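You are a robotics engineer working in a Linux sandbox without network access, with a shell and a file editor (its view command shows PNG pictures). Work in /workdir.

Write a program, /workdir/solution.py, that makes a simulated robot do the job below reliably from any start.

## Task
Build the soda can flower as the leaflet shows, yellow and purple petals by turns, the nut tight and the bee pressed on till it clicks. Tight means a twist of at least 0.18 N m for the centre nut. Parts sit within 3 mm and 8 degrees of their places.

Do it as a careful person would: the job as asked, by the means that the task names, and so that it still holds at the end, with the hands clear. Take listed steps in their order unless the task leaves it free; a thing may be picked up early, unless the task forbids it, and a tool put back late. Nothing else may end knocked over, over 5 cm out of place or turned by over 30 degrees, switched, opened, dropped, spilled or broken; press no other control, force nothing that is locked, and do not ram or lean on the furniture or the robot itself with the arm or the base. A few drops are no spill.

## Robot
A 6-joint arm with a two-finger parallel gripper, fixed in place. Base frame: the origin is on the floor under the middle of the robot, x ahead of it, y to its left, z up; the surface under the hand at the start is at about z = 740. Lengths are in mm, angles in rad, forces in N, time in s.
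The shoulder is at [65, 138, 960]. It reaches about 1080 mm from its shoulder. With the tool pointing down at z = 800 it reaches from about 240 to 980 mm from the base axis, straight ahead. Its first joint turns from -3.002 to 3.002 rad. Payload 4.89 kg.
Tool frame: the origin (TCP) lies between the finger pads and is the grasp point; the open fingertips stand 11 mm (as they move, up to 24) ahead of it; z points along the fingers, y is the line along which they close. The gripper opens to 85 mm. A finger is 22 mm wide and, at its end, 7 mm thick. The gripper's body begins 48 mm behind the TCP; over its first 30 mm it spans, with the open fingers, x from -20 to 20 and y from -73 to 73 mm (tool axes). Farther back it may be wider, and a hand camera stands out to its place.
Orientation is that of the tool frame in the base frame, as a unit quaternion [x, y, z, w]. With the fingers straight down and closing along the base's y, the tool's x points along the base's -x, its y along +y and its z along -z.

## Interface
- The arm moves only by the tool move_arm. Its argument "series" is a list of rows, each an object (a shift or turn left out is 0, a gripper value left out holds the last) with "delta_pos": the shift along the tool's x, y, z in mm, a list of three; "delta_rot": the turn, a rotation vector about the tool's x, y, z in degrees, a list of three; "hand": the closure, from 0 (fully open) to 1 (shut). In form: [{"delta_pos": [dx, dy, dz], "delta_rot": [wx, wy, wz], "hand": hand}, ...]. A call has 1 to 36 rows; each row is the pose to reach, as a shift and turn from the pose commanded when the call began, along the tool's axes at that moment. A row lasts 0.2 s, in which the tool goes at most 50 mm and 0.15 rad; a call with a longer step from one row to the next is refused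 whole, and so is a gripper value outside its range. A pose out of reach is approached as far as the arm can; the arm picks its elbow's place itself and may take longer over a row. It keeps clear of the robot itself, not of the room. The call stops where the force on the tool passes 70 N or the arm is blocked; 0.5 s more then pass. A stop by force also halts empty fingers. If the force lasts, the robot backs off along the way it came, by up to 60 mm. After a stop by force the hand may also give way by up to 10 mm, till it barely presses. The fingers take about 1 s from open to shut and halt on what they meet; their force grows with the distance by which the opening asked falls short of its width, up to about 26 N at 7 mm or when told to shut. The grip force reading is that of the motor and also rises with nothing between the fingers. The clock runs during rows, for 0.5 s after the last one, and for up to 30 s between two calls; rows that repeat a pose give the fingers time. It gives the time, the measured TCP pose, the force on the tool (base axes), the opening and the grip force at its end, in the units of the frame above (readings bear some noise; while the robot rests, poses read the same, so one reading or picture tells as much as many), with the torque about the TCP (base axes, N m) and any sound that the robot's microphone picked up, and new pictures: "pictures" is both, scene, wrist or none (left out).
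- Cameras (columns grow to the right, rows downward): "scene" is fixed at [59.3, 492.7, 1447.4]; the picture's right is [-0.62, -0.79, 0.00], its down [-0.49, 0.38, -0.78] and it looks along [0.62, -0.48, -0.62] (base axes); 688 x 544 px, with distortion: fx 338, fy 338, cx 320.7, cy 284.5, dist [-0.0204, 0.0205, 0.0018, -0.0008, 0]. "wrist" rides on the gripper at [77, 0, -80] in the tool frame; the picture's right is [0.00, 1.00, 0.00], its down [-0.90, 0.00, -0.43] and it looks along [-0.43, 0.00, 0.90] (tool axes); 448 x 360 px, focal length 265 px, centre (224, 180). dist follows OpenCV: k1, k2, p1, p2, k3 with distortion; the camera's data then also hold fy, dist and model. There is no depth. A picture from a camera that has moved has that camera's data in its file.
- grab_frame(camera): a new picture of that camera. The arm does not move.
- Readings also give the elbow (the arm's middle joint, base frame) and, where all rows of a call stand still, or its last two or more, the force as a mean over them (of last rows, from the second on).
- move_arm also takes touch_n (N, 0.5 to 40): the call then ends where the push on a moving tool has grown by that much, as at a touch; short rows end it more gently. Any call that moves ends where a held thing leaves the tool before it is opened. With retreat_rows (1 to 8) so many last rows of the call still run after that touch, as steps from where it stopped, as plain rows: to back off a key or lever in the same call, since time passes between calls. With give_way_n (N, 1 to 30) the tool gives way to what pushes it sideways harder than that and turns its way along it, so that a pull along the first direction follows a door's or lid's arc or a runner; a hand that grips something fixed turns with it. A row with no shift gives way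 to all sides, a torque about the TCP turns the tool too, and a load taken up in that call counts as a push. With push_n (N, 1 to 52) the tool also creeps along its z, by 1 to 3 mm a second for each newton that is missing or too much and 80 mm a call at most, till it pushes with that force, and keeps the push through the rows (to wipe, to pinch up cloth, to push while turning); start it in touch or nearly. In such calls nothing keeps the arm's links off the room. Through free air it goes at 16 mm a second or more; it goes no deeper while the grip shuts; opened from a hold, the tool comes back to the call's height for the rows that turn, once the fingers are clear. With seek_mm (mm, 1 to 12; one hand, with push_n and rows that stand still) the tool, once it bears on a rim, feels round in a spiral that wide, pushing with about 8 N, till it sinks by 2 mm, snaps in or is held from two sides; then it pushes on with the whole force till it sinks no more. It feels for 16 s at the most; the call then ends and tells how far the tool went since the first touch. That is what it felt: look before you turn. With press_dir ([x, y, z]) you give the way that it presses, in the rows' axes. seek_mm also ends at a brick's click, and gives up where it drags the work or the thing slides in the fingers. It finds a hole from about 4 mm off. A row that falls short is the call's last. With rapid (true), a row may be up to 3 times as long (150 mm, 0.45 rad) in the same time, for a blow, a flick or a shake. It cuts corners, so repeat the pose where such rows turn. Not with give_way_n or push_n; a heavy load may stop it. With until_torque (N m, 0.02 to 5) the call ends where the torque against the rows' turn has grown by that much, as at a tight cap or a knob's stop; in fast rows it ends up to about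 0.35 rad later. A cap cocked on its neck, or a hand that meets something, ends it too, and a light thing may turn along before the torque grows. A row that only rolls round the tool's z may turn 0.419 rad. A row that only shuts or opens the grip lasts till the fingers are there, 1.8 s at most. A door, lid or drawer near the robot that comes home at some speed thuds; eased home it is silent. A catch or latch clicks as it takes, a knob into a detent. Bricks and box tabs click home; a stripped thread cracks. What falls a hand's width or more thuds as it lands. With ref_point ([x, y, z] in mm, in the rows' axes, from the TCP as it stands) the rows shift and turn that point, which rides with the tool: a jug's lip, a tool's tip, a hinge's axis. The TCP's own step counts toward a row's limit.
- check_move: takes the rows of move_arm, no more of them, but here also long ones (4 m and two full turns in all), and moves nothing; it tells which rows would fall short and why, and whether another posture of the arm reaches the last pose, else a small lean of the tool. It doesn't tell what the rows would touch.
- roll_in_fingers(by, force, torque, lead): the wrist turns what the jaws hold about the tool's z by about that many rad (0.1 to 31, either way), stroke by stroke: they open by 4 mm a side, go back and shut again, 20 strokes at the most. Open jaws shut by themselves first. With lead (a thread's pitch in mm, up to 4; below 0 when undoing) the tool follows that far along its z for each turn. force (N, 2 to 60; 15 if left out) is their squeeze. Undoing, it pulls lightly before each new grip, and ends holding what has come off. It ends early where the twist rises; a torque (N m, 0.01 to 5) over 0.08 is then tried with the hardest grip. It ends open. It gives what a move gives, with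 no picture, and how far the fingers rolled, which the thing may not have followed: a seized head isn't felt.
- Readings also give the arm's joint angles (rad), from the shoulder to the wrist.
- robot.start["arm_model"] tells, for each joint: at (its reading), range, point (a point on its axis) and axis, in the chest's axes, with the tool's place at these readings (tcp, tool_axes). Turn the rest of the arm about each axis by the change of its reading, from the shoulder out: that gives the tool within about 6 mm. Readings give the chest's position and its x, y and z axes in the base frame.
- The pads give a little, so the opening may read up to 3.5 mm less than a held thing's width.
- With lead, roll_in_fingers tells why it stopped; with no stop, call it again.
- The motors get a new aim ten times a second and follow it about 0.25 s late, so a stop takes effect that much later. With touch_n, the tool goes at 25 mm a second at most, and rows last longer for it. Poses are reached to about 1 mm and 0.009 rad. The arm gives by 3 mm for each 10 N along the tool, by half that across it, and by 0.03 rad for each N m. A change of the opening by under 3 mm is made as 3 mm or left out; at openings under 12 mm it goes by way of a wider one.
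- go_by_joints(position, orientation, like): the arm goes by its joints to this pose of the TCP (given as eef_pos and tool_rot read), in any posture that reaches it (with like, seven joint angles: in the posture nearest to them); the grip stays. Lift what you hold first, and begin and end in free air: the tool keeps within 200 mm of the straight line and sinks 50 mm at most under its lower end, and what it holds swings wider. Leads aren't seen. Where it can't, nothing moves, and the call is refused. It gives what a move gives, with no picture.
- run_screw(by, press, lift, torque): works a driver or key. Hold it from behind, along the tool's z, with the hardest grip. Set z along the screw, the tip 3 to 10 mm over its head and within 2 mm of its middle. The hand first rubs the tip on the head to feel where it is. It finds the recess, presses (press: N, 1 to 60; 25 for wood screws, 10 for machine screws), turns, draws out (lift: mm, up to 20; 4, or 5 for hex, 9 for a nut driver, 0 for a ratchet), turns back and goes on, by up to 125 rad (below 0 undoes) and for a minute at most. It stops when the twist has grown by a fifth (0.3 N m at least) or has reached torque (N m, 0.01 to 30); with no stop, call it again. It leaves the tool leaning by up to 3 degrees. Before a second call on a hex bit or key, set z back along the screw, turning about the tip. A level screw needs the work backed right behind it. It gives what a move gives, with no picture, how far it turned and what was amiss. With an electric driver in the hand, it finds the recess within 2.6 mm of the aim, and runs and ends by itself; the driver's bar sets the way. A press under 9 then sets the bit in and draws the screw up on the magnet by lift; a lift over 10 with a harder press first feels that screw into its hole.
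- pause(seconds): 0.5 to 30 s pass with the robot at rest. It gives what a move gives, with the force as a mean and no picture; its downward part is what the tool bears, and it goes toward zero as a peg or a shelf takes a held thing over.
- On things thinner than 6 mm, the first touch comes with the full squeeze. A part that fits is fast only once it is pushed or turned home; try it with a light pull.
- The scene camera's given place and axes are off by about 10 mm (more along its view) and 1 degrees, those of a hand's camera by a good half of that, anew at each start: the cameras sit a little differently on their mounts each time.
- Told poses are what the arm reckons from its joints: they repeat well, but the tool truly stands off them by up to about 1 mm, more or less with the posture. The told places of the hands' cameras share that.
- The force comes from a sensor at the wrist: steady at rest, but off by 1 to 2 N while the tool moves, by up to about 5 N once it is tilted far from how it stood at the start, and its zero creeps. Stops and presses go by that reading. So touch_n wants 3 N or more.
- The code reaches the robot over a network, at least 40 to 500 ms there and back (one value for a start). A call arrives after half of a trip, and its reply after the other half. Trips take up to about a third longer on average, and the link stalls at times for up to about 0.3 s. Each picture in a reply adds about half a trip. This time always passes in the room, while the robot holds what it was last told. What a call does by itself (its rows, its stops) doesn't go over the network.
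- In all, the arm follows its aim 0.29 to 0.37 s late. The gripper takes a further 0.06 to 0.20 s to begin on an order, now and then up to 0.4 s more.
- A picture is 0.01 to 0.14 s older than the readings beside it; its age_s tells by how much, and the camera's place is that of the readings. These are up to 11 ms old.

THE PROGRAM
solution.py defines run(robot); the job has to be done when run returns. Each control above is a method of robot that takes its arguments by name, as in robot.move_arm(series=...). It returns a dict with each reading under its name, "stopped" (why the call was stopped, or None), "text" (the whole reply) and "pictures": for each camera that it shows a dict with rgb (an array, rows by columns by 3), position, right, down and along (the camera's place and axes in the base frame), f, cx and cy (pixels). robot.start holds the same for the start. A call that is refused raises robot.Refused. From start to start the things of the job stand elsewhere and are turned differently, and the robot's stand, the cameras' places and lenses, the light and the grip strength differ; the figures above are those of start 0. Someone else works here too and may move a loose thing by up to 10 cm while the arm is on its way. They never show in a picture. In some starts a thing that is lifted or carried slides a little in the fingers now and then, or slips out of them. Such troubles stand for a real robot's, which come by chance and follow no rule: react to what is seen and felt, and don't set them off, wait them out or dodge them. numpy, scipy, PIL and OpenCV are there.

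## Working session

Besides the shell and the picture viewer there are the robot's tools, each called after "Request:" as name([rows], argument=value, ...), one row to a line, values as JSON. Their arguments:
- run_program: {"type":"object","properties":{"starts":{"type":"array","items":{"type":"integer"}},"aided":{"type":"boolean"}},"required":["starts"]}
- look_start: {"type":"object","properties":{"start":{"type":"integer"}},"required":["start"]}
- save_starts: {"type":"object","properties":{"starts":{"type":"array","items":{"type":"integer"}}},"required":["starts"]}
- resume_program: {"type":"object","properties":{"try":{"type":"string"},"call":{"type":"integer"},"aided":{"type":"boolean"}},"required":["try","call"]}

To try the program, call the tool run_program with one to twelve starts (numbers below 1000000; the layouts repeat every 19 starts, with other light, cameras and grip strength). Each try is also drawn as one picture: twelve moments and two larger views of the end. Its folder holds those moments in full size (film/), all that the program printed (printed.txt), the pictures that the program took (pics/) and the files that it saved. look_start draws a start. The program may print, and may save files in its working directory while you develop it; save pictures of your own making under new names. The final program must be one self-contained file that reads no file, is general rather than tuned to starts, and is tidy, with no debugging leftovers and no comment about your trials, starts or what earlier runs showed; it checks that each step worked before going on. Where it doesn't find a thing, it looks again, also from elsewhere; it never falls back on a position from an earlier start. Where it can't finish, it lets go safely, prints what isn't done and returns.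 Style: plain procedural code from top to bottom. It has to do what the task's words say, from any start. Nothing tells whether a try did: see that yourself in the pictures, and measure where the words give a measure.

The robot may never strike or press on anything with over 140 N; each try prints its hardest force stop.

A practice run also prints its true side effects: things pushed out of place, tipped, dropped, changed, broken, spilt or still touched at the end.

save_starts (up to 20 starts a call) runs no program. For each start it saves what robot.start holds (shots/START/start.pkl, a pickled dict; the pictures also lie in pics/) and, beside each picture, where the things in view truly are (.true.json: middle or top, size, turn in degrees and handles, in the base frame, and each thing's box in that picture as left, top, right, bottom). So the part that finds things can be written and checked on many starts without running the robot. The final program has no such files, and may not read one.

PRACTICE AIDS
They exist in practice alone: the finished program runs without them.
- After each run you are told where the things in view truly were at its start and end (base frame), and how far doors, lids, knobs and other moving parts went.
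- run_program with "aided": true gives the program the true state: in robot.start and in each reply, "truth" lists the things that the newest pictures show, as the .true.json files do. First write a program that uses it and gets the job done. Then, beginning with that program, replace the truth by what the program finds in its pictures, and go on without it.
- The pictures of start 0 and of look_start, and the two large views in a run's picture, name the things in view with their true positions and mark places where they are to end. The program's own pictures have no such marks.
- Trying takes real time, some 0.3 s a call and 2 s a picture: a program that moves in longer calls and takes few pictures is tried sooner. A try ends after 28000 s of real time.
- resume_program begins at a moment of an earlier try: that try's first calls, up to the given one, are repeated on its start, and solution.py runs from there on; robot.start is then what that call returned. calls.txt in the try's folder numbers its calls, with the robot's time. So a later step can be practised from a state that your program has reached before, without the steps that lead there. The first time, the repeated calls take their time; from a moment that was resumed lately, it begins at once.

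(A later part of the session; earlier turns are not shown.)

```bash
cd /workdir && ls && wc -l src/*.py && cat build.sh && cat src/10_head.py src/20_motion.py
```

```text
build.sh
cal1.py
col.py
data
dev.py
e1.py
e2.py
e3.py
ed.py
ev.py
found.pkl
lib0.py
mont.py
mos.py
petalfit.py
pics
pol.py
res.sh
runs
sb.py
shots
show.py
solution.py
src
src_bak_a
start0
t1.py
t10.py
t11.py
t12.py
t13.py
t14.py
t15.py
t16.py
t17.py
t18.py
t19.py
t2.py
t20.py
t21.py
t22.py
t23.py
t3.py
t30.py
t31.py
t32.py
t33.py
t34.py
t35.py
t36.py
t37.py
t38.py
t39.py
t4.py
t40.py
t41.py
t5.py
t6.py
t7.py
t8.py
t9.py
tl.py
v
   14 src/10_head.py
  202 src/20_motion.py
  208 src/30_vision.py
  268 src/40_parts.py
  129 src/50_survey.py
  251 src/60_plan.py
  449 src/70_actions.py
   94 src/80_run.py
   22 src/exp_survey.py
   14 src/exp_util.py
   78 src/x_dev.py
   46 src/x_exp1.py
   23 src/x_exp2.py
   26 src/x_exp3.py
   13 src/x_exp4.py
   29 src/x_exp5.py
   26 src/x_res.py
 1892 total
#!/bin/bash
cd /workdir; cat src/[0-9]*.py > solution.py; [ "$1" = dev ] && cat src/x_dev.py >> solution.py; python3 -c "import ast;ast.parse(open('solution.py').read())"; wc -l solution.py
"""Builds the soda can flower with one arm and its wrist camera.

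Lengths are in mm, angles in degrees unless a name says otherwise. A pose is a
pair (position, rotation matrix) in the base frame.
"""
from types import SimpleNamespace

import cv2
import numpy as np
from scipy.optimize import least_squares
from scipy.spatial import cKDTree
from scipy.spatial.distance import cdist
from scipy.spatial.transform import Rotation

# ---------------------------------------------------------------- geometry

UP = np.array([0.0, 0.0, 1.0])
TOOL_DOWN = np.diag([-1.0, 1.0, -1.0])
CAMERA_AT = np.array([77.0, 0.0, -80.0])
CAMERA_AXES = np.array([[0.0, 1.0, 0.0], [-0.9028, 0.0, -0.43], [-0.43, 0.0, 0.9028]]).T

state = SimpleNamespace()


class Stuck(Exception):
    """The job cannot go on."""


class Setback(Exception):
    """A step did not work, or a thing is not where it was; a new look round may help."""


def unit(v):
    return v / (np.linalg.norm(v, axis=-1, keepdims=True) + 1e-12)


def wrap(angle, period=360.0):
    return (angle + period / 2) % period - period / 2


def turn(vector):
    """Rotation matrix of a rotation vector in degrees."""
    return Rotation.from_rotvec(np.radians(vector)).as_matrix()


def heading(v):
    return np.degrees(np.arctan2(v[1], v[0]))


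def spoke(angle):
    """Level unit vectors at these headings."""
    a = np.radians(angle)
    return np.stack([np.cos(a), np.sin(a), 0.0 * a], -1)


def angle_between(a, b):
    return np.degrees(np.arccos(np.clip(unit(a) @ unit(b), -1, 1)))


def level(point, z):
    return np.array([point[0], point[1], z], float)


def apart(a, b):
    return np.hypot(a[0] - b[0], a[1] - b[1])


def attitude(yaw, pitch=0.0, roll=0.0):
    return turn([0, 0, yaw]) @ turn([0, pitch, 0]) @ turn([roll, 0, 0])


def compose(outer, inner):
    return outer[0] + outer[1] @ inner[0], outer[1] @ inner[1]


def inverse(pose):
    return -pose[1].T @ pose[0], pose[1].T


def shifted(pose, shift):
    return pose[0] + shift, pose[1]


def backed(pose, distance):
    """The tool pose drawn back along its fingers."""
    return shifted(pose, -distance * pose[1][:, 2])


def swing(a, b):
    """The angle between two orientations."""
    return np.degrees(np.arccos(np.clip((np.trace(a.T @ b) - 1) / 2, -1, 1)))


def downward(yaw=0.0, pitch=0.0):
    """Tool pointing down; its camera looks along the heading yaw, raised by pitch."""
    return attitude(yaw, -pitch) @ TOOL_DOWN


def fingertip(gap):
    """How far the fingertips stand ahead of the TCP at this opening."""
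    return np.interp(gap, [0, 14, 26, 43, 60, 85], [24.0, 24.1, 23.7, 22.2, 19.0, 11.0])


# ---------------------------------------------------------------- arm

def arm_posture(p, R):
    """First and last joint angle, spare reach (none if the arm would meet itself), and points along the wrist and forearm."""
    centre = p - 242 * R[:, 2]
    out = centre - state.shoulder
    first = heading(out) - np.degrees(np.arcsin(min(1.0, 133.5 / np.hypot(out[0], out[1]))))
    side = spoke(first + 90)
    inward = unit(np.cross(side, R[:, 2]))
    last = np.degrees(np.arctan2(np.cross(inward, R[:, 0]) @ R[:, 2], inward @ R[:, 0]))
    knuckle = centre + 100 * inward
    forearm_end = knuckle - 133.5 * side
    span = np.linalg.norm(forearm_end - state.shoulder)
    links = np.array([centre, knuckle, knuckle - 70 * side, forearm_end])
    folded = min(span, np.hypot(out[0], out[1])) < 190 or abs(R[:, 2] @ side) > 0.87
    return first, last, -np.inf if folded else 812 - span, links


def lean_and_yaw(p, R):
    """Splits an orientation into a lean from the vertical and a yaw that the last joint can follow."""
    axis = np.cross(-UP, R[:, 2])
    lean = unit(axis) * angle_between(-UP, R[:, 2])
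    yaw = heading((turn(-lean) @ R @ TOOL_DOWN)[:, 0])
    first, last, _, _ = arm_posture(p, R)
    return lean, first - last + wrap(yaw - first + last)


def poses_between(start, end, step=45.0):
    (p0, R0), (p1, R1) = start, end
    lean0, yaw0 = lean_and_yaw(p0, R0)
    lean1, yaw1 = lean_and_yaw(p1, R1)
    sweep = np.linalg.norm(lean1 - lean0) + abs(yaw1 - yaw0)
    count = int(max(1, np.ceil(np.linalg.norm(p1 - p0) / step), np.ceil(sweep / 7.8)))
    return [(p0 + s * (p1 - p0), turn(lean0 + s * (lean1 - lean0)) @ downward(yaw0 + s * (yaw1 - yaw0)))
            for s in np.arange(1, count + 1) / count]


def tool_pose():
    return np.array(state.reply["eef_pos"], float), Rotation.from_quat(state.reply["tool_rot"]).as_matrix()


def finger_gap():
    return state.reply["finger_gap"]


def take_reply(reply, aim=None):
    """Keeps the reply and follows the commanded pose, which the rows are counted from."""
    state.reply = reply
    p, R = tool_pose()
    if aim is None or reply["stopped"] or np.linalg.norm(p - aim[0]) > 2.5:
        state.aim = (p, R)
    else:
        drift = Rotation.from_matrix(R @ aim[1].T).as_rotvec(degrees=True)
        state.aim = (aim[0] + 0.3 * (p - aim[0]), turn(0.3 * drift) @ aim[1])
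    return reply


def run_poses(poses, gap=None, look=False, **options):
    """Drives through the poses; tells whether the arm got to the end."""
    for begin in range(0, len(poses), 36):
        p0, R0 = state.aim
        part = poses[begin:begin + 36]
        rows = [{"delta_pos": (R0.T @ (p - p0)).tolist(),
                 "delta_rot": Rotation.from_matrix(R0.T @ R).as_rotvec(degrees=True).tolist()} for p, R in part]
        if gap is not None:
            for row in rows:
                row["hand"] = float(np.clip(1 - gap / 85, 0, 1))
        pictures = "wrist" if look and begin + 36 >= len(poses) else "none"
        reply = take_reply(state.robot.move_arm(series=rows, pictures=pictures, **options), part[-1])
        if state.load and "left the tool" in (reply["stopped"] or ""):
            raise Setback("the " + state.load.kind + " slipped out of the fingers")
        if reply["stopped"] or np.linalg.norm(tool_pose()[0] - part[-1][0]) > 8:
            return False
    return True


def move(pose, step=45.0, **options):
    """Straight move of the TCP."""
    poses = poses_between(state.aim, pose, step)
    return run_poses(poses + poses[-1:], **options)


def feel(pose, step=4.5, force=4):
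    """Slow straight move that ends at a touch; tells whether it met nothing."""
    return run_poses(poses_between(state.aim, pose, step), touch_n=force)


def ease_down(pose, point, last_step, axes=np.eye(3), slack=(0.2, 0.2)):
    """Brings a point that rides with the tool exactly to its place at this tool pose; gives how far off it ends.

    The joints stick, so the tool comes down the same way again and again until it stands true,
    within the slack along the first two axes, just above its place; then it takes the last step.
    """
    def offset():
        return compose(tool_pose(), (point, axes))[0] - compose(pose, (point, axes))[0]

    above, side = shifted(pose, last_step * UP), spoke(heading(pose[0]) + 90)
    move(shifted(above, 6 * UP), step=12)
    for attempt in range(14):
        run_poses([shifted(above, 6 * UP + 3 * side), shifted(above, 6 * UP), shifted(above, 3.5 * UP), above, above])
        error = offset() - last_step * UP
        if (abs(error @ axes)[:2] < np.array(slack) * (1 + attempt / 10)).all():
            break
        state.aim = shifted(state.aim, 0.3 * error)
    run_poses([shifted(pose, -0.3 * level(error, 0))] * 2)
    return offset()


def set_gap(gap, look=False):
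    run_poses([state.aim], gap=gap, look=look)
    return finger_gap()
```

```bash
cd /workdir && cat src/30_vision.py src/40_parts.py
```

```text
# ---------------------------------------------------------------- pictures

# Colours as (log red/green, log blue/green, log green), each relative to the table top.
PALETTE = {
    "table": [(0.0, 0.0, 0.1), (0.0, -0.01, -0.35), (0.01, -0.01, -0.8)],
    "white": [(0.11, 0.11, 0.3)],
    "grey": [(0.125, 0.08, -0.15), (0.12, 0.08, -0.5)],
    "wood": [(0.25, -0.17, 0.15), (0.17, -0.06, 0.25), (0.31, -0.33, -0.3), (0.2, -0.42, -0.45)],
    "yellow": [(0.2, -1.2, -0.1), (0.13, -0.62, 0.25)],
    "green": [(-0.62, -0.46, -0.2), (-0.4, -0.25, -0.9), (-0.3, -0.27, 0.0)],
    "purple": [(0.45, 0.65, -0.85), (0.3, 0.42, 0.0)],
    "brown": [(0.35, 0.0, -0.85), (0.25, 0.05, -0.7), (0.26, -0.05, -1.2)],
    "clay": [(0.62, -0.3, -0.2)],
    "black": [(0.12, 0.08, -1.55)],
}
FLAGS = {name: 1 << index for index, name in enumerate([*PALETTE, "dark", "hidden"])}
HIDDEN = FLAGS["hidden"]


def log_colours(rgb):
    red, green, blue = cv2.split(np.log(rgb.astype(np.float32) + 12))
    return cv2.merge([red - green, blue - green, green])


def table_tint(pictures):
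    """The commonest greenish tint in the pictures."""
    tints = np.concatenate([log_colours(rgb[:220:4, ::4]).reshape(-1, 3)[:, :2] for rgb in pictures])
    tint = np.median(tints[(tints[:, 0] < 0) & (tints[:, 1] < 0.05)], 0)
    return np.median(tints[np.linalg.norm(tints - tint, axis=1) < 0.06], 0)


def colour_labels(rgb):
    """Flags each pixel with its nearest colour, and as dark where it is darker than all round it."""
    colours = log_colours(cv2.GaussianBlur(rgb, (0, 0), 0.6))
    colours[..., :2] -= state.tint
    table = np.hypot(colours[..., 0], colours[..., 1]) < 0.06
    colours[..., 2] -= np.percentile(colours[table, 2], 60) if table.sum() > 500 else np.log(170)
    scale = np.float32([1.0, 0.6, 0.25])
    samples = np.float32([sample for name in PALETTE for sample in PALETTE[name]]) * scale
    owner = np.uint16([FLAGS[name] for name in PALETTE for _ in PALETTE[name]])
    nearness = (colours * scale).reshape(-1, 3) @ samples.T - (samples ** 2).sum(1) / 2
    light = cv2.GaussianBlur(rgb.max(2), (0, 0), 0.6)
    dark = light < 0.68 * cv2.morphologyEx(light, cv2.MORPH_CLOSE, disc(13))
    return owner[nearness.argmax(1)].reshape(rgb.shape[:2]) | np.uint16(FLAGS["dark"]) * dark


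def take_view(reply):
    """The wrist picture of a reply, with its colour labels and the pose of tool and camera."""
    picture = reply["pictures"]["wrist"]
    told = np.column_stack([picture["right"], picture["down"], picture["along"]])
    view = SimpleNamespace(p=np.array(reply["eef_pos"], float), R=Rotation.from_matrix(told @ CAMERA_AXES.T).as_matrix(),
                           gap=reply["finger_gap"], f=picture["f"], middle=np.array([picture["cx"], picture["cy"]]),
                           smooth=cv2.GaussianBlur(picture["rgb"].astype(np.float32), (0, 0), 0.7),
                           labels=colour_labels(picture["rgb"]))
    place_camera(view, state.mount)
    half, tip = view.gap / 2, fingertip(view.gap)
    for side in (-1, 1):
        corners = [(x, side * y, z) for x in (-12, 12) for y, z in
                   [(half - 0.7, tip + 1), (half + 8.5, tip + 1), (half + 20, tip - 50), (half - 0.7, tip - 50)]]
        pixels = np.round(project(view, view.p + np.array(corners) @ view.R.T)).astype(np.int32)
        cv2.fillConvexPoly(view.labels, cv2.convexHull(pixels), HIDDEN)
    view.labels[[0, -1]] = view.labels[:, [0, -1]] = HIDDEN
    return view


def place_camera(view, mount):
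    """Sets the view's camera by the mount's error: a shift and a turn in the camera's own axes."""
    axes = view.R @ CAMERA_AXES
    view.eye = view.p + view.R @ CAMERA_AT + axes @ mount[:3]
    view.axes = axes @ turn(mount[3:])


def in_hand(view):
    """The view in the tool's frame, for measuring what the fingers hold."""
    return SimpleNamespace(**{**vars(view), "eye": (view.eye - view.p) @ view.R, "axes": view.R.T @ view.axes})


def without_wood(view):
    """The view with the colour of wood taken out, so that light and shade on wood make no edges."""
    wooden = among(view.labels, "wood")
    wood = unit(np.median(view.smooth[wooden], 0)) if wooden.any() else np.zeros(3)
    return SimpleNamespace(**{**vars(view), "smooth": np.float32(view.smooth - (view.smooth @ wood)[..., None] * wood)})


def project(view, points):
    local = (points - view.eye) @ view.axes
    return view.middle + view.f * local[..., :2] / np.maximum(local[..., 2:], 1.0)


def on_level(view, pixels, z):
    """Where the lines of sight through these pixels meet the height z."""
    rays = np.insert((pixels - view.middle) / view.f, 2, 1.0, axis=-1) @ view.axes.T
    return view.eye + rays * (z - view.eye[2]) / np.minimum(rays[..., 2:], -0.05)


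def labels_at(view, points):
    pixels = (project(view, points) + 0.5).astype(np.int32)
    rows, columns = view.labels.shape
    return view.labels[pixels[..., 1].clip(0, rows - 1), pixels[..., 0].clip(0, columns - 1)]


def among(labels, names):
    return labels & sum(FLAGS[name] for name in names.split()) > 0


def disc(radius):
    return cv2.getStructuringElement(cv2.MORPH_ELLIPSE, (2 * radius + 1, 2 * radius + 1))


def blobs(view, names, z, least, most):
    """Middles of the patches of these colours that cover so many square mm at the height z."""
    mask = cv2.morphologyEx(among(view.labels, names).astype(np.uint8), cv2.MORPH_OPEN, np.ones((2, 2), np.uint8))
    found = []
    for contour in cv2.findContours(mask, cv2.RETR_LIST, cv2.CHAIN_APPROX_SIMPLE)[0]:
        if len(contour) > 2 and cv2.contourArea(contour, oriented=True) < 0:
            rim = on_level(view, cv2.convexHull(contour)[:, 0].astype(float), z)
            moments = cv2.moments(rim[:, :2].astype(np.float32))
            if least < moments["m00"] < most:
                found.append([moments["m10"] / moments["m00"], moments["m01"] / moments["m00"], z])
    return found


# ---------------------------------------------------------------- fitting shapes to pictures

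def colour_match(marks, positions, rotations, views):
    """For each pose, how well every group of marked points shows its colours: 0 to 1."""
    score = np.ones(len(positions))
    for points, names in marks:
        world = points @ rotations.transpose(0, 2, 1) + positions[:, None]
        labels = np.concatenate([labels_at(view, world) for view in views], 1)
        seen = np.maximum((labels != HIDDEN).sum(1), 0.5 * len(points))
        score *= 0.03 + 0.97 * among(labels, names).sum(1) / seen
    return score ** (1 / len(marks))


def pose_match(marks, pose, views):
    return colour_match(marks, pose[0][None], pose[1][None], views)[0]


def search_pose(marks, guesses, views, spread, frame=np.eye(3), tries=160):
    """Random search round the best guess; spread holds three shifts and three turns in the frame's axes."""
    positions, rotations = np.array([g[0] for g in guesses]), np.array([g[1] for g in guesses])
    best = colour_match(marks, positions, rotations, views).argmax()
    p, R = positions[best], rotations[best]
    random = np.random.default_rng(0)
    for share in (1.0, 0.7, 0.45, 0.3, 0.18):
        steps = random.normal(size=(tries, 6)) * spread * share
        steps[0] = 0
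        steps = (steps.reshape(-1, 3) @ frame.T).reshape(-1, 6)
        scores = colour_match(marks, p + steps[:, :3], turn(steps[:, 3:]) @ R, views)
        step = steps[scores >= max(np.sort(scores)[-8], scores.max() - 0.04)].mean(0)
        p, R = p + step[:3], turn(step[3:]) @ R
    return pose_match(marks, (p, R), views), (p, R)


def edges_near(view, points, tangents, reach):
    """The strongest edge within reach pixels across each point: its pixel, normal and weight."""
    pixels = project(view, points)
    normals = unit(project(view, points + 0.1 * tangents) - pixels)[:, ::-1] * [-1, 1]
    steps = np.arange(-reach - 1, reach + 1.01, 0.25)
    grid = (pixels[:, None] + normals[:, None] * steps[:, None]).astype(np.float32)
    profile = cv2.remap(view.smooth, grid[..., 0], grid[..., 1], cv2.INTER_CUBIC)
    slope, steps = np.linalg.norm(profile[:, 8:] - profile[:, :-8], axis=2), steps[4:-4]
    peak = (slope * np.exp(-(steps / reach) ** 2 / 2)).argmax(1)
    strength = slope[np.arange(len(peak)), peak]
    crest = (abs(steps - steps[peak][:, None]) <= 1) * np.maximum(slope - 0.6 * strength[:, None], 0) + 1e-9
    offset = (crest * steps).sum(1) / crest.sum(1)
    weight = np.clip((strength - 8) / 35, 0, 1) * (abs(steps[peak]) < reach)
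    return pixels + normals * offset[:, None], normals, weight


def visible_outline(outline, pose, view):
    """Points and tangents of the outline, in the base frame, that the fingers leave in view."""
    p, R = pose
    points, tangents = outline(R.T @ (view.eye - p))
    points, tangents = points @ R.T + p, tangents @ R.T
    seen = labels_at(view, points) != HIDDEN
    return points[seen], tangents[seen]


def fit_pose(outline, guess, views, spread, frame=np.eye(3), reaches=(4, 3, 2, 1.5)):
    """Fits the outline to the edges in the views; gives the share of it that lies on an edge, and the pose."""
    prior = np.kron(np.eye(2), frame) * spread
    x, pose, share = np.zeros(6), guess, 0.0
    for reach in reaches:
        rows, errors, weights = [], [], []
        for view in views:
            points, tangents = visible_outline(outline, pose, view)
            if len(points):
                pixels, normals, weight = edges_near(view, points, tangents, reach)
                here = project(view, points)
                pull = np.stack([((project(view, points + 0.01 * e) - here) * normals).sum(1) * 100 for e in np.eye(3)], 1)
                rows.append(np.hstack([pull, np.radians(np.cross(points - pose[0], pull))]) @ prior)
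                errors.append(((pixels - here) * normals).sum(1))
                weights.append(weight)
        if sum(map(len, rows)) < 12:
            return 0.0, guess
        rows, weights = np.vstack(rows), np.concatenate(weights)
        targets = np.concatenate(errors) + rows @ x
        for scale in (reach / 2, reach / 3, reach / 4, reach / 4):
            trust = weights / (1 + ((targets - rows @ x) / scale) ** 2)
            x = np.linalg.solve(rows.T * trust @ rows + np.eye(6), rows.T @ (trust * targets))
        step = prior @ x
        pose = guess[0] + step[:3], turn(step[3:]) @ guess[1]
        share = np.mean((abs(targets - rows @ x) < 0.9) & (weights > 0.15))
    return share, pose


# ---------------------------------------------------------------- shapes of the parts
# A ring part's origin is the middle of its underside. A petal's origin is the foot of its
# knob, with z up the knob and x towards the blade.

TABLE_Z, STEM_TOP, HUB_THICK, SLOT_RADIUS, DOME_HOLE = 740.0, 934.0, 14.0, 44.0, 13.0
KNOB_RADIUS, KNOB_HEIGHT = 6.27, 16.45
TAB = np.array([4.77, 2.4, -11.7])
TAB_END = TAB * UP
SLOT = np.array([5.3, 2.75])

# Blades as stations along x, with the half width and the height of the edge there.
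PETAL_BLADE = ([7, 14, 22, 30, 38, 46, 54, 60, 65, 68], [5.1, 7.7, 11.6, 14.5, 16.05, 15.7, 13.2, 9.5, 5.3, 2.2],
               [3.1, 5.85, 8.45, 11.05, 13.2, 14.9, 15.85, 16.3, 16.5, 16.5])
LEAF_BLADE = ([14, 22, 30, 38, 46, 54, 60, 65], [6.5, 9.9, 12.6, 14.0, 13.6, 10.7, 7.4, 3.3],
              [4.4, 6.7, 8.8, 10.8, 12.8, 13.3, 13.6, 13.4])
SEPAL_BLADE = [13, 18, 23, 28, 33], [5.3, 6.6, 7.2, 6.9, 5.1], [3.8, 4.7, 5.7, 6.5, 6.8]


def ring(radius, z, count=12, first=0.0):
    return radius * spoke(first + np.arange(count) * 360 / count) + z * UP


def arms(radii, z, count):
    return np.vstack([ring(radius, z, count) for radius in radii])


def arc(radius, z, angles):
    return radius * spoke(angles) + z * UP, spoke(angles + 90)


def circle(radius, z, count=28):
    return arc(radius, z, np.arange(count) * 360 / count)


def flanks(radius, heights, eye):
    """The two sides of an upright cylinder as the eye sees them."""
    aside = np.degrees(np.arccos(min(1.0, radius / np.hypot(eye[0], eye[1]))))
    points = np.array([radius * spoke(heading(eye) + s * aside) + z * UP for s in (-1, 1) for z in heights])
    return points, np.tile(UP, (len(points), 1))


def joined(*curves):
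    return np.vstack([c[0] for c in curves]), np.vstack([c[1] for c in curves])


def blade(xs, across, margin=0.0, form=PETAL_BLADE):
    """Points on a blade; across runs from -1 to 1."""
    stations, halves, heights = form
    return np.array([[x, a * (np.interp(x, stations, halves) + margin), np.interp(x, stations, heights)]
                     for x in xs for a in across])


def knob_outline(eye):
    far_top = arc(KNOB_RADIUS, KNOB_HEIGHT, heading(-eye) + np.linspace(-70, 70, 11))
    near_foot = arc(KNOB_RADIUS, 0.0, heading(eye) + np.linspace(-60, 60, 7))
    return joined(far_top, near_foot, flanks(KNOB_RADIUS, np.linspace(3, 15, 7), eye))


def tab_outline(eye):
    """The edges that bound the tab as the eye sees it, as far as the knob leaves them in sight."""
    points, tangents = [], []
    for axis, along in enumerate(np.eye(3)[[1, 0]]):
        for side in (-1, 1):
            face, facing = side * TAB * np.eye(3)[axis], side * eye[axis] > TAB[axis]
            if facing != (eye[2] < TAB[2]):
                points += [face + TAB_END + s * along * TAB for s in np.linspace(-0.55, 0.55, 7)]
                tangents += [along] * 7
            for end in (-1, 1):
                if facing and end * eye @ along < TAB @ along:
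                    points += [face + end * along * TAB + z * UP for z in np.linspace(-10.5, -5, 6)]
                    tangents += [UP] * 6
    points, tangents = np.reshape(points, (-1, 3)), np.reshape(tangents, (-1, 3))
    passing = points - (eye - points) * points[:, 2:] / np.maximum(eye[2] - points[:, 2:], 1e-6)
    seen = np.hypot(passing[:, 0], passing[:, 1]) > KNOB_RADIUS + 0.8
    return points[seen], tangents[seen]


def blade_edges(xs, form=PETAL_BLADE):
    behind, points, ahead = (blade(xs + step, (-1, 1), 0.0, form) for step in (-2, 0, 2))
    return points, unit(ahead - behind)


def collar_outline(form, count, height):
    """The top of a collar and the edges of the blades round it."""
    points, tangents = blade_edges(np.arange(form[0][0], form[0][-1], 4.0), form)
    blades = [(points @ attitude(yaw).T, tangents @ attitude(yaw).T) for yaw in np.arange(count) * 360 / count]
    return joined(*blades, circle(9, height), circle(4.4, height - 1, 16))


def petal_outline(eye):
    return joined(blade_edges(np.linspace(10, 64, 19)), knob_outline(eye))


def held_petal_outline(eye):
    """What shows of a petal between the fingers: the tab, the knob's rims and the blade's point."""
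    far_top = arc(KNOB_RADIUS, KNOB_HEIGHT, heading(-eye) + np.linspace(-60, 60, 9))
    shoulders = arc(KNOB_RADIUS, 0.0, heading(eye) + np.array([-70, -60, -50, -40, 40, 50, 60, 70]))
    return joined(tab_outline(eye), far_top, shoulders, blade_edges(np.linspace(54, 66, 5)))


def slot_outline(index):
    out, along = spoke(36 * index), spoke(36 * index + 90)
    points = [(SLOT_RADIUS + r) * out + s * SLOT[1] * along for r in (-3, -1, 1, 3) for s in (-1, 1)]
    points += [(SLOT_RADIUS + r * SLOT[0]) * out + s * along for r in (-1, 1) for s in (-0.8, 0.8)]
    return np.array(points) + (HUB_THICK - 0.9) * UP, np.array([out] * 8 + [along] * 4)


def hub_outline(eye, free=range(10)):
    points, tangents = circle(54.65, HUB_THICK, 20)
    return joined((points - 4 * tangents, tangents), (points + 4 * tangents, tangents), *map(slot_outline, free))


def slot_window(index, eye):
    """The edges of the patch in which the eye sees through a slot."""
    middle, axes = SLOT_RADIUS * spoke(36 * index), attitude(36 * index)
    eye = (eye - middle) @ axes
    sides = [(x, s * SLOT[1], 0) for x in np.arange(-4.5, 4.6, 0.5) for s in (-1, 1)]
    ends = [(s * SLOT[0], y, 0) for y in (-1.5, -0.5, 0.5, 1.5) for s in (-1, 1)]
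    along = np.array([(1.0, 0, 0)] * len(sides) + [(0, 1.0, 0)] * len(ends))
    edges = []
    for z, other in ((HUB_THICK - 1, 0), (0, HUB_THICK - 1)):
        rim = np.array(sides + ends) + z * UP
        passing = rim + (eye - rim) * (other - z) / (eye[2] - z)
        seen = (abs(passing[:, :2]) < SLOT - 0.8 * along[:, :2]).all(1)
        edges.append((rim[seen] @ axes.T + middle, along[seen] @ axes.T))
    return joined(*edges)


def raised_hub_outline(eye, free):
    """The hub against what lies below it: its rim and the windows of its free slots."""
    points, tangents = circle(54.65, HUB_THICK, 20)
    return joined(*[(points + s * tangents, tangents) for s in (-6.5, -4, 4, 6.5)], *[slot_window(index, eye) for index in free])


def wing_points(grow, count):
    a = np.radians(np.arange(count) * 360 / count)
    return np.vstack([np.column_stack([-1.0 + grow * 7.0 * np.cos(a), side * (12.2 + grow * 10.8 * np.sin(a)),
                                       27.4 + 0 * a]) for side in (-1, 1)])


def bee_outline(eye):
    points = wing_points(1.0, 20)
    tangents = np.vstack([np.roll(wing, 1, 0) - np.roll(wing, -1, 0) for wing in np.split(points, 2)])
    return points, unit(tangents)


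def tube_outline(eye):
    """A spacer seen from any side: its flanks, the end that faces the eye and the rim of the other end."""
    near, far = (16.0, 0.0) if eye[2] > 8 else (0.0, 16.0)
    return joined(flanks(8.5, np.linspace(2, 14, 6), eye), circle(4.4, near, 12), arc(8.5, near, heading(-eye) + np.linspace(-70, 70, 9)),
                  arc(8.5, far, heading(eye) + np.linspace(-70, 70, 9)))


def stand_outline(eye):
    return joined(circle(66.0, 54.0, 48), circle(57.0, 53.0, 32))


def stem_outline(eye):
    top = STEM_TOP - TABLE_Z
    return joined(flanks(4.0, top - np.arange(2, 11, 2), eye), arc(4.0, top - 0.8, heading(-eye) + np.linspace(-80, 80, 13)))


KNOB_MARKS = np.vstack([ring(3.5, z, 4) for z in (4, 9, 14)])
ANY_BUT = {name: " ".join(other for other in PALETTE if other != name) for name in PALETTE}


def slot_match(hub, views):
    """How well the views show a slot's mouth or a knob at each of the hub's ten places."""
    mouth = np.array([(x, y, -0.5) for x in (-3, 0, 3) for y in (-1.5, 1.5)])
    seats = SLOT_RADIUS * spoke(36 * np.arange(10)) + HUB_THICK * UP
    poses = hub[0] + seats @ hub[1].T, np.array([hub[1] @ attitude(36 * index) for index in range(10)])
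    return np.maximum(colour_match([(mouth, ANY_BUT["wood"] + " dark")], *poses, views),
                      colour_match([(KNOB_MARKS, "brown black")], *poses, views)).mean()


def petal_marks(colour):
    return [(KNOB_MARKS, "brown black"),
            (blade((14, 20, 27, 34, 41, 48, 54), (-0.7, -0.25, 0.25, 0.7)), colour + " white"),
            (blade((16, 24, 32, 40, 48, 56, 63), (-1, 1), 3.5), ANY_BUT[colour].replace("white", ""))]


def shape(**facts):
    """What is known of a kind of part.

    marks: groups of points with the colours that they show. outline: its edges, for an eye.
    sure: the least score that counts as a match.
    seeds: colours, height and area of the patch that gives it away; middle: that patch's middle.
    rests: pitch, roll and height of the middle as it may lie; play: how far it may be off that.
    period: the turn after which it looks the same. bulk: spheres (x, y, z, radius) that cover it.
    width, opening, tips: how it is gripped. downs: penalty, pitch and roll for setting it down.
    """
    usual = dict(sure=0.55, middle=0 * UP, rests=[(0, 0, 0)], play=0.0, downs=[(0, 0, 0)], hull=np.zeros((1, 3)))
    return SimpleNamespace(**{**usual, **facts})


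SHAPES = {
    "spacer": shape(
        marks=[(ring(7, 16), "wood yellow"), (ring(1.2, 15, 4), "dark"), (ring(19, 8), "table")],
        outline=lambda eye: joined(circle(8.5, 16), circle(4.4, 15, 16)), seeds=[("wood yellow", 9, 120, 700)],
        period=0, width=16.5, opening=34, tips=5, bulk=[(0, 0, 8, 11)]),
    "leaves": shape(
        marks=[(np.array([(s * x, y, 7) for s in (-1, 1) for x in (30, 40, 50) for y in (-6, 0, 6)]), "green white"),
               (ring(1.2, 11, 4), "dark"),
               (np.array([(x, s * y, 7) for s in (-1, 1) for x, y in ((-45, 21), (-18, 16), (0, 19), (18, 16), (45, 21))]), "table")],
        outline=lambda eye: collar_outline(LEAF_BLADE, 2, 12), seeds=[("green white", 8, 1500, 4200)],
        period=180, width=17.9, opening=34, tips=4, bulk=[(x, 0, 6, 14) for x in range(-56, 57, 16)]),
    "calyx": shape(
        marks=[(arms((17, 23, 29), 9, 5), "green white"), (ring(1.2, 15, 4), "dark"),
               (np.vstack([ring(30, 9, 5, 36), ring(48, 9, 10)]), "table")],
        outline=lambda eye: collar_outline(SEPAL_BLADE, 5, 16), seeds=[("green white", 9, 1500, 4800)],
        period=72, width=17.7, opening=30, tips=9, bulk=[(*point, 13) for point in arms((10, 28), 6, 5)]),
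    "hub": shape(
        marks=[(np.vstack([ring(28, 14), ring(46, 14, 10, 18)]), "wood yellow white"),
               (arms((42, 44, 46), 13.5, 10), "dark"), (ring(66, 7, 16), ANY_BUT["wood"])],
        outline=hub_outline, seeds=[("wood white", 12, 7500, 13000)],
        period=36, width=26, opening=42, tips=16, bulk=[(*point, 7) for point in arms((24, 37, 48), 7, 20)] + [(0, 0, 13, 14)]),
    "dome": shape(
        marks=[(arms((9, 17), 14, 8), "white grey"), (ring(1.2, 13.6, 4), "dark"), (ring(35, 8, 16), "table")],
        outline=lambda eye: joined(circle(4.4, 13.6), circle(21.5, 16)), seeds=[("white grey", 12, 1100, 3200)],
        period=0, width=52, opening=68, tips=3, bulk=[(*point, 13) for point in ring(15, 8, 6)]),
    "nut": shape(
        marks=[(ring(10, 14), "brown"), (ring(1.2, 13.5, 4), "dark"), (ring(23, 8, 16), "table")],
        outline=lambda eye: joined(circle(13.7, 14, 36), circle(4.2, 14, 16)), seeds=[("brown black", 9, 450, 1300)],
        period=0, width=27.5, opening=44, tips=3.5, bulk=[(0, 0, 7, 15)]),
    "bee": shape(
        marks=[(wing_points(0.55, 8), "white grey"), (ring(1.8, 21, 5) + [11.6, 0, 0], "dark"),
               (ring(1.8, 21, 5) + [-9.5, 0, 0], "yellow wood"), (ring(34, 20, 16), "table")],
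        outline=bee_outline, seeds=[("white yellow", 26, 120, 1300)],
        period=360, width=47.6, opening=66, tips=12, bulk=[(0, y, 22, 12) for y in (-13, 0, 13)] + [(0, 0, 8, 10)]),
    "stand": shape(
        marks=[(ring(62, 54, 24), "clay brown"), (arms((25, 45), 52, 8), "grey")],
        outline=stand_outline, seeds=[("clay", 50, 11000, 20000)], period=0,
        bulk=[(*point, 14) for z in (14, 40) for point in arms((25, 52), z, 20)] + [(0, 0, z, 5) for z in range(60, 191, 10)]),
}
PETAL = dict(period=360, width=12.7, bulk=[(0, 0, 9, 8), (0, 0, -6, 6)] + [(*point, 6) for point in blade(range(16, 68, 10), (-0.6, 0.6))],
             hull=np.vstack([blade(PETAL_BLADE[0], (-1, 1)), ring(KNOB_RADIUS, 0), ring(KNOB_RADIUS, KNOB_HEIGHT),
                             [TAB * (x, y, 1) for x in (-1, 1) for y in (-1, 1)]]))
for colour in ("yellow", "purple"):
    SHAPES[colour] = shape(
        **PETAL, marks=petal_marks(colour), outline=petal_outline, seeds=[(colour, 22, 250, 2200)], middle=np.array([38, 0, 12]),
        rests=[(3, 0, 31), (4, 0, 22), (22, 0, 10), (42, 0, -2)], play=1.0, opening=21, tips=6.5, downs=[(0, 22, 0)])

# Tumbled parts are gripped from a side that is to come up. turns: that side, and how far along it
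# the fingers begin. leans: how the tool may lean to it. tips: height of the fingers' lowest corner.
SHAPES["petal on its side"] = shape(
    **PETAL, outline=lambda eye: joined(petal_outline(eye), tab_outline(eye)),
    marks=[(KNOB_MARKS, "brown black"), (np.array([(x, 0, z) for x in (-2.5, 2.5) for z in (-9, -6, -3)]), "wood"),
           (np.array([(-13, 0, -10), (-13, 0, -4), (-13, 0, 13), (-13, 0, 19), (13, 0, 19), (0, 0, 26)]), "table"),
           (np.array([(x, 0, z) for x in (-9, 9) for z in (-10, -6)] + [(0, 0, -17)]), ANY_BUT["wood"]),
           (blade((22, 32, 42, 52), (-0.6, 0, 0.6)), "yellow purple white dark")],
    seeds=[("wood", 8, 40, 330), ("brown", 8, 80, 400)], middle=2 * UP, rests=[(-13.6, roll, 6.3) for roll in (-90, 90)], play=0.3,
    sure=0.35, opening=19, turns=[(UP, 9.5)], leans=(5, 2, 8), tips=-5.2,
    downs=[(3 * abs(roll), 20 - abs(roll) / 2, roll) for roll in (-13, -9, -5, 5, 9, 13)] + [(200, -13.6, roll) for roll in (-90, 90)])
SHAPES["overturned petal"] = shape(
    **{**PETAL, "width": 9.6}, outline=lambda eye: joined(blade_edges(np.linspace(14, 64, 18)), tab_outline(eye)),
    marks=[(blade((16, 24, 32, 40, 48, 56), (-0.6, 0, 0.6)), "white grey wood"), (ring(1.5, -9, 4), "wood white"),
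           (ring(5.5, 9, 8), "brown black wood"), (blade((20, 30, 40, 50, 60, 72), (-1, 1), 4.5), "table")],
    seeds=[("white grey", 5, 700, 2200)], middle=np.array([38, 0, 12]), rests=[(0, 180, 4.5)], play=0.3,
    opening=17, turns=[(spoke(90), -5), (spoke(-90), -5)], leans=(20, 12, 28), tips=-2,
    downs=[(abs(roll) - 90, -13.6, roll) for roll in (-115, -105, -95, 95, 105, 115)])
SHAPES["spacer on its side"] = shape(
    marks=[(np.vstack([ring(5, z, 4, 45) for z in (2.5, 13.5)]), "wood yellow"), (ring(0.8, 0, 3), "dark wood"),
           (np.array([(x, 0, z) for x in (-15, 15) for z in (-5, 8, 21)] + [(0, 0, -9), (0, 0, 25)]), "table")],
    outline=tube_outline, seeds=[("wood yellow", 9, 120, 700)], middle=8 * UP, rests=[(0, 90, 8.5)], period=180,
    width=16.5, opening=30, turns=[(UP, 0.5), (-UP, -15.5)], leans=(30, 22, 38), tips=-6.7, bulk=[(0, 0, 8, 11)],
    downs=[(0, 0, 0), (0, 0, 180), (200, 0, 90)], hull=np.vstack([ring(8.5, 0), ring(8.5, 16)]))
```

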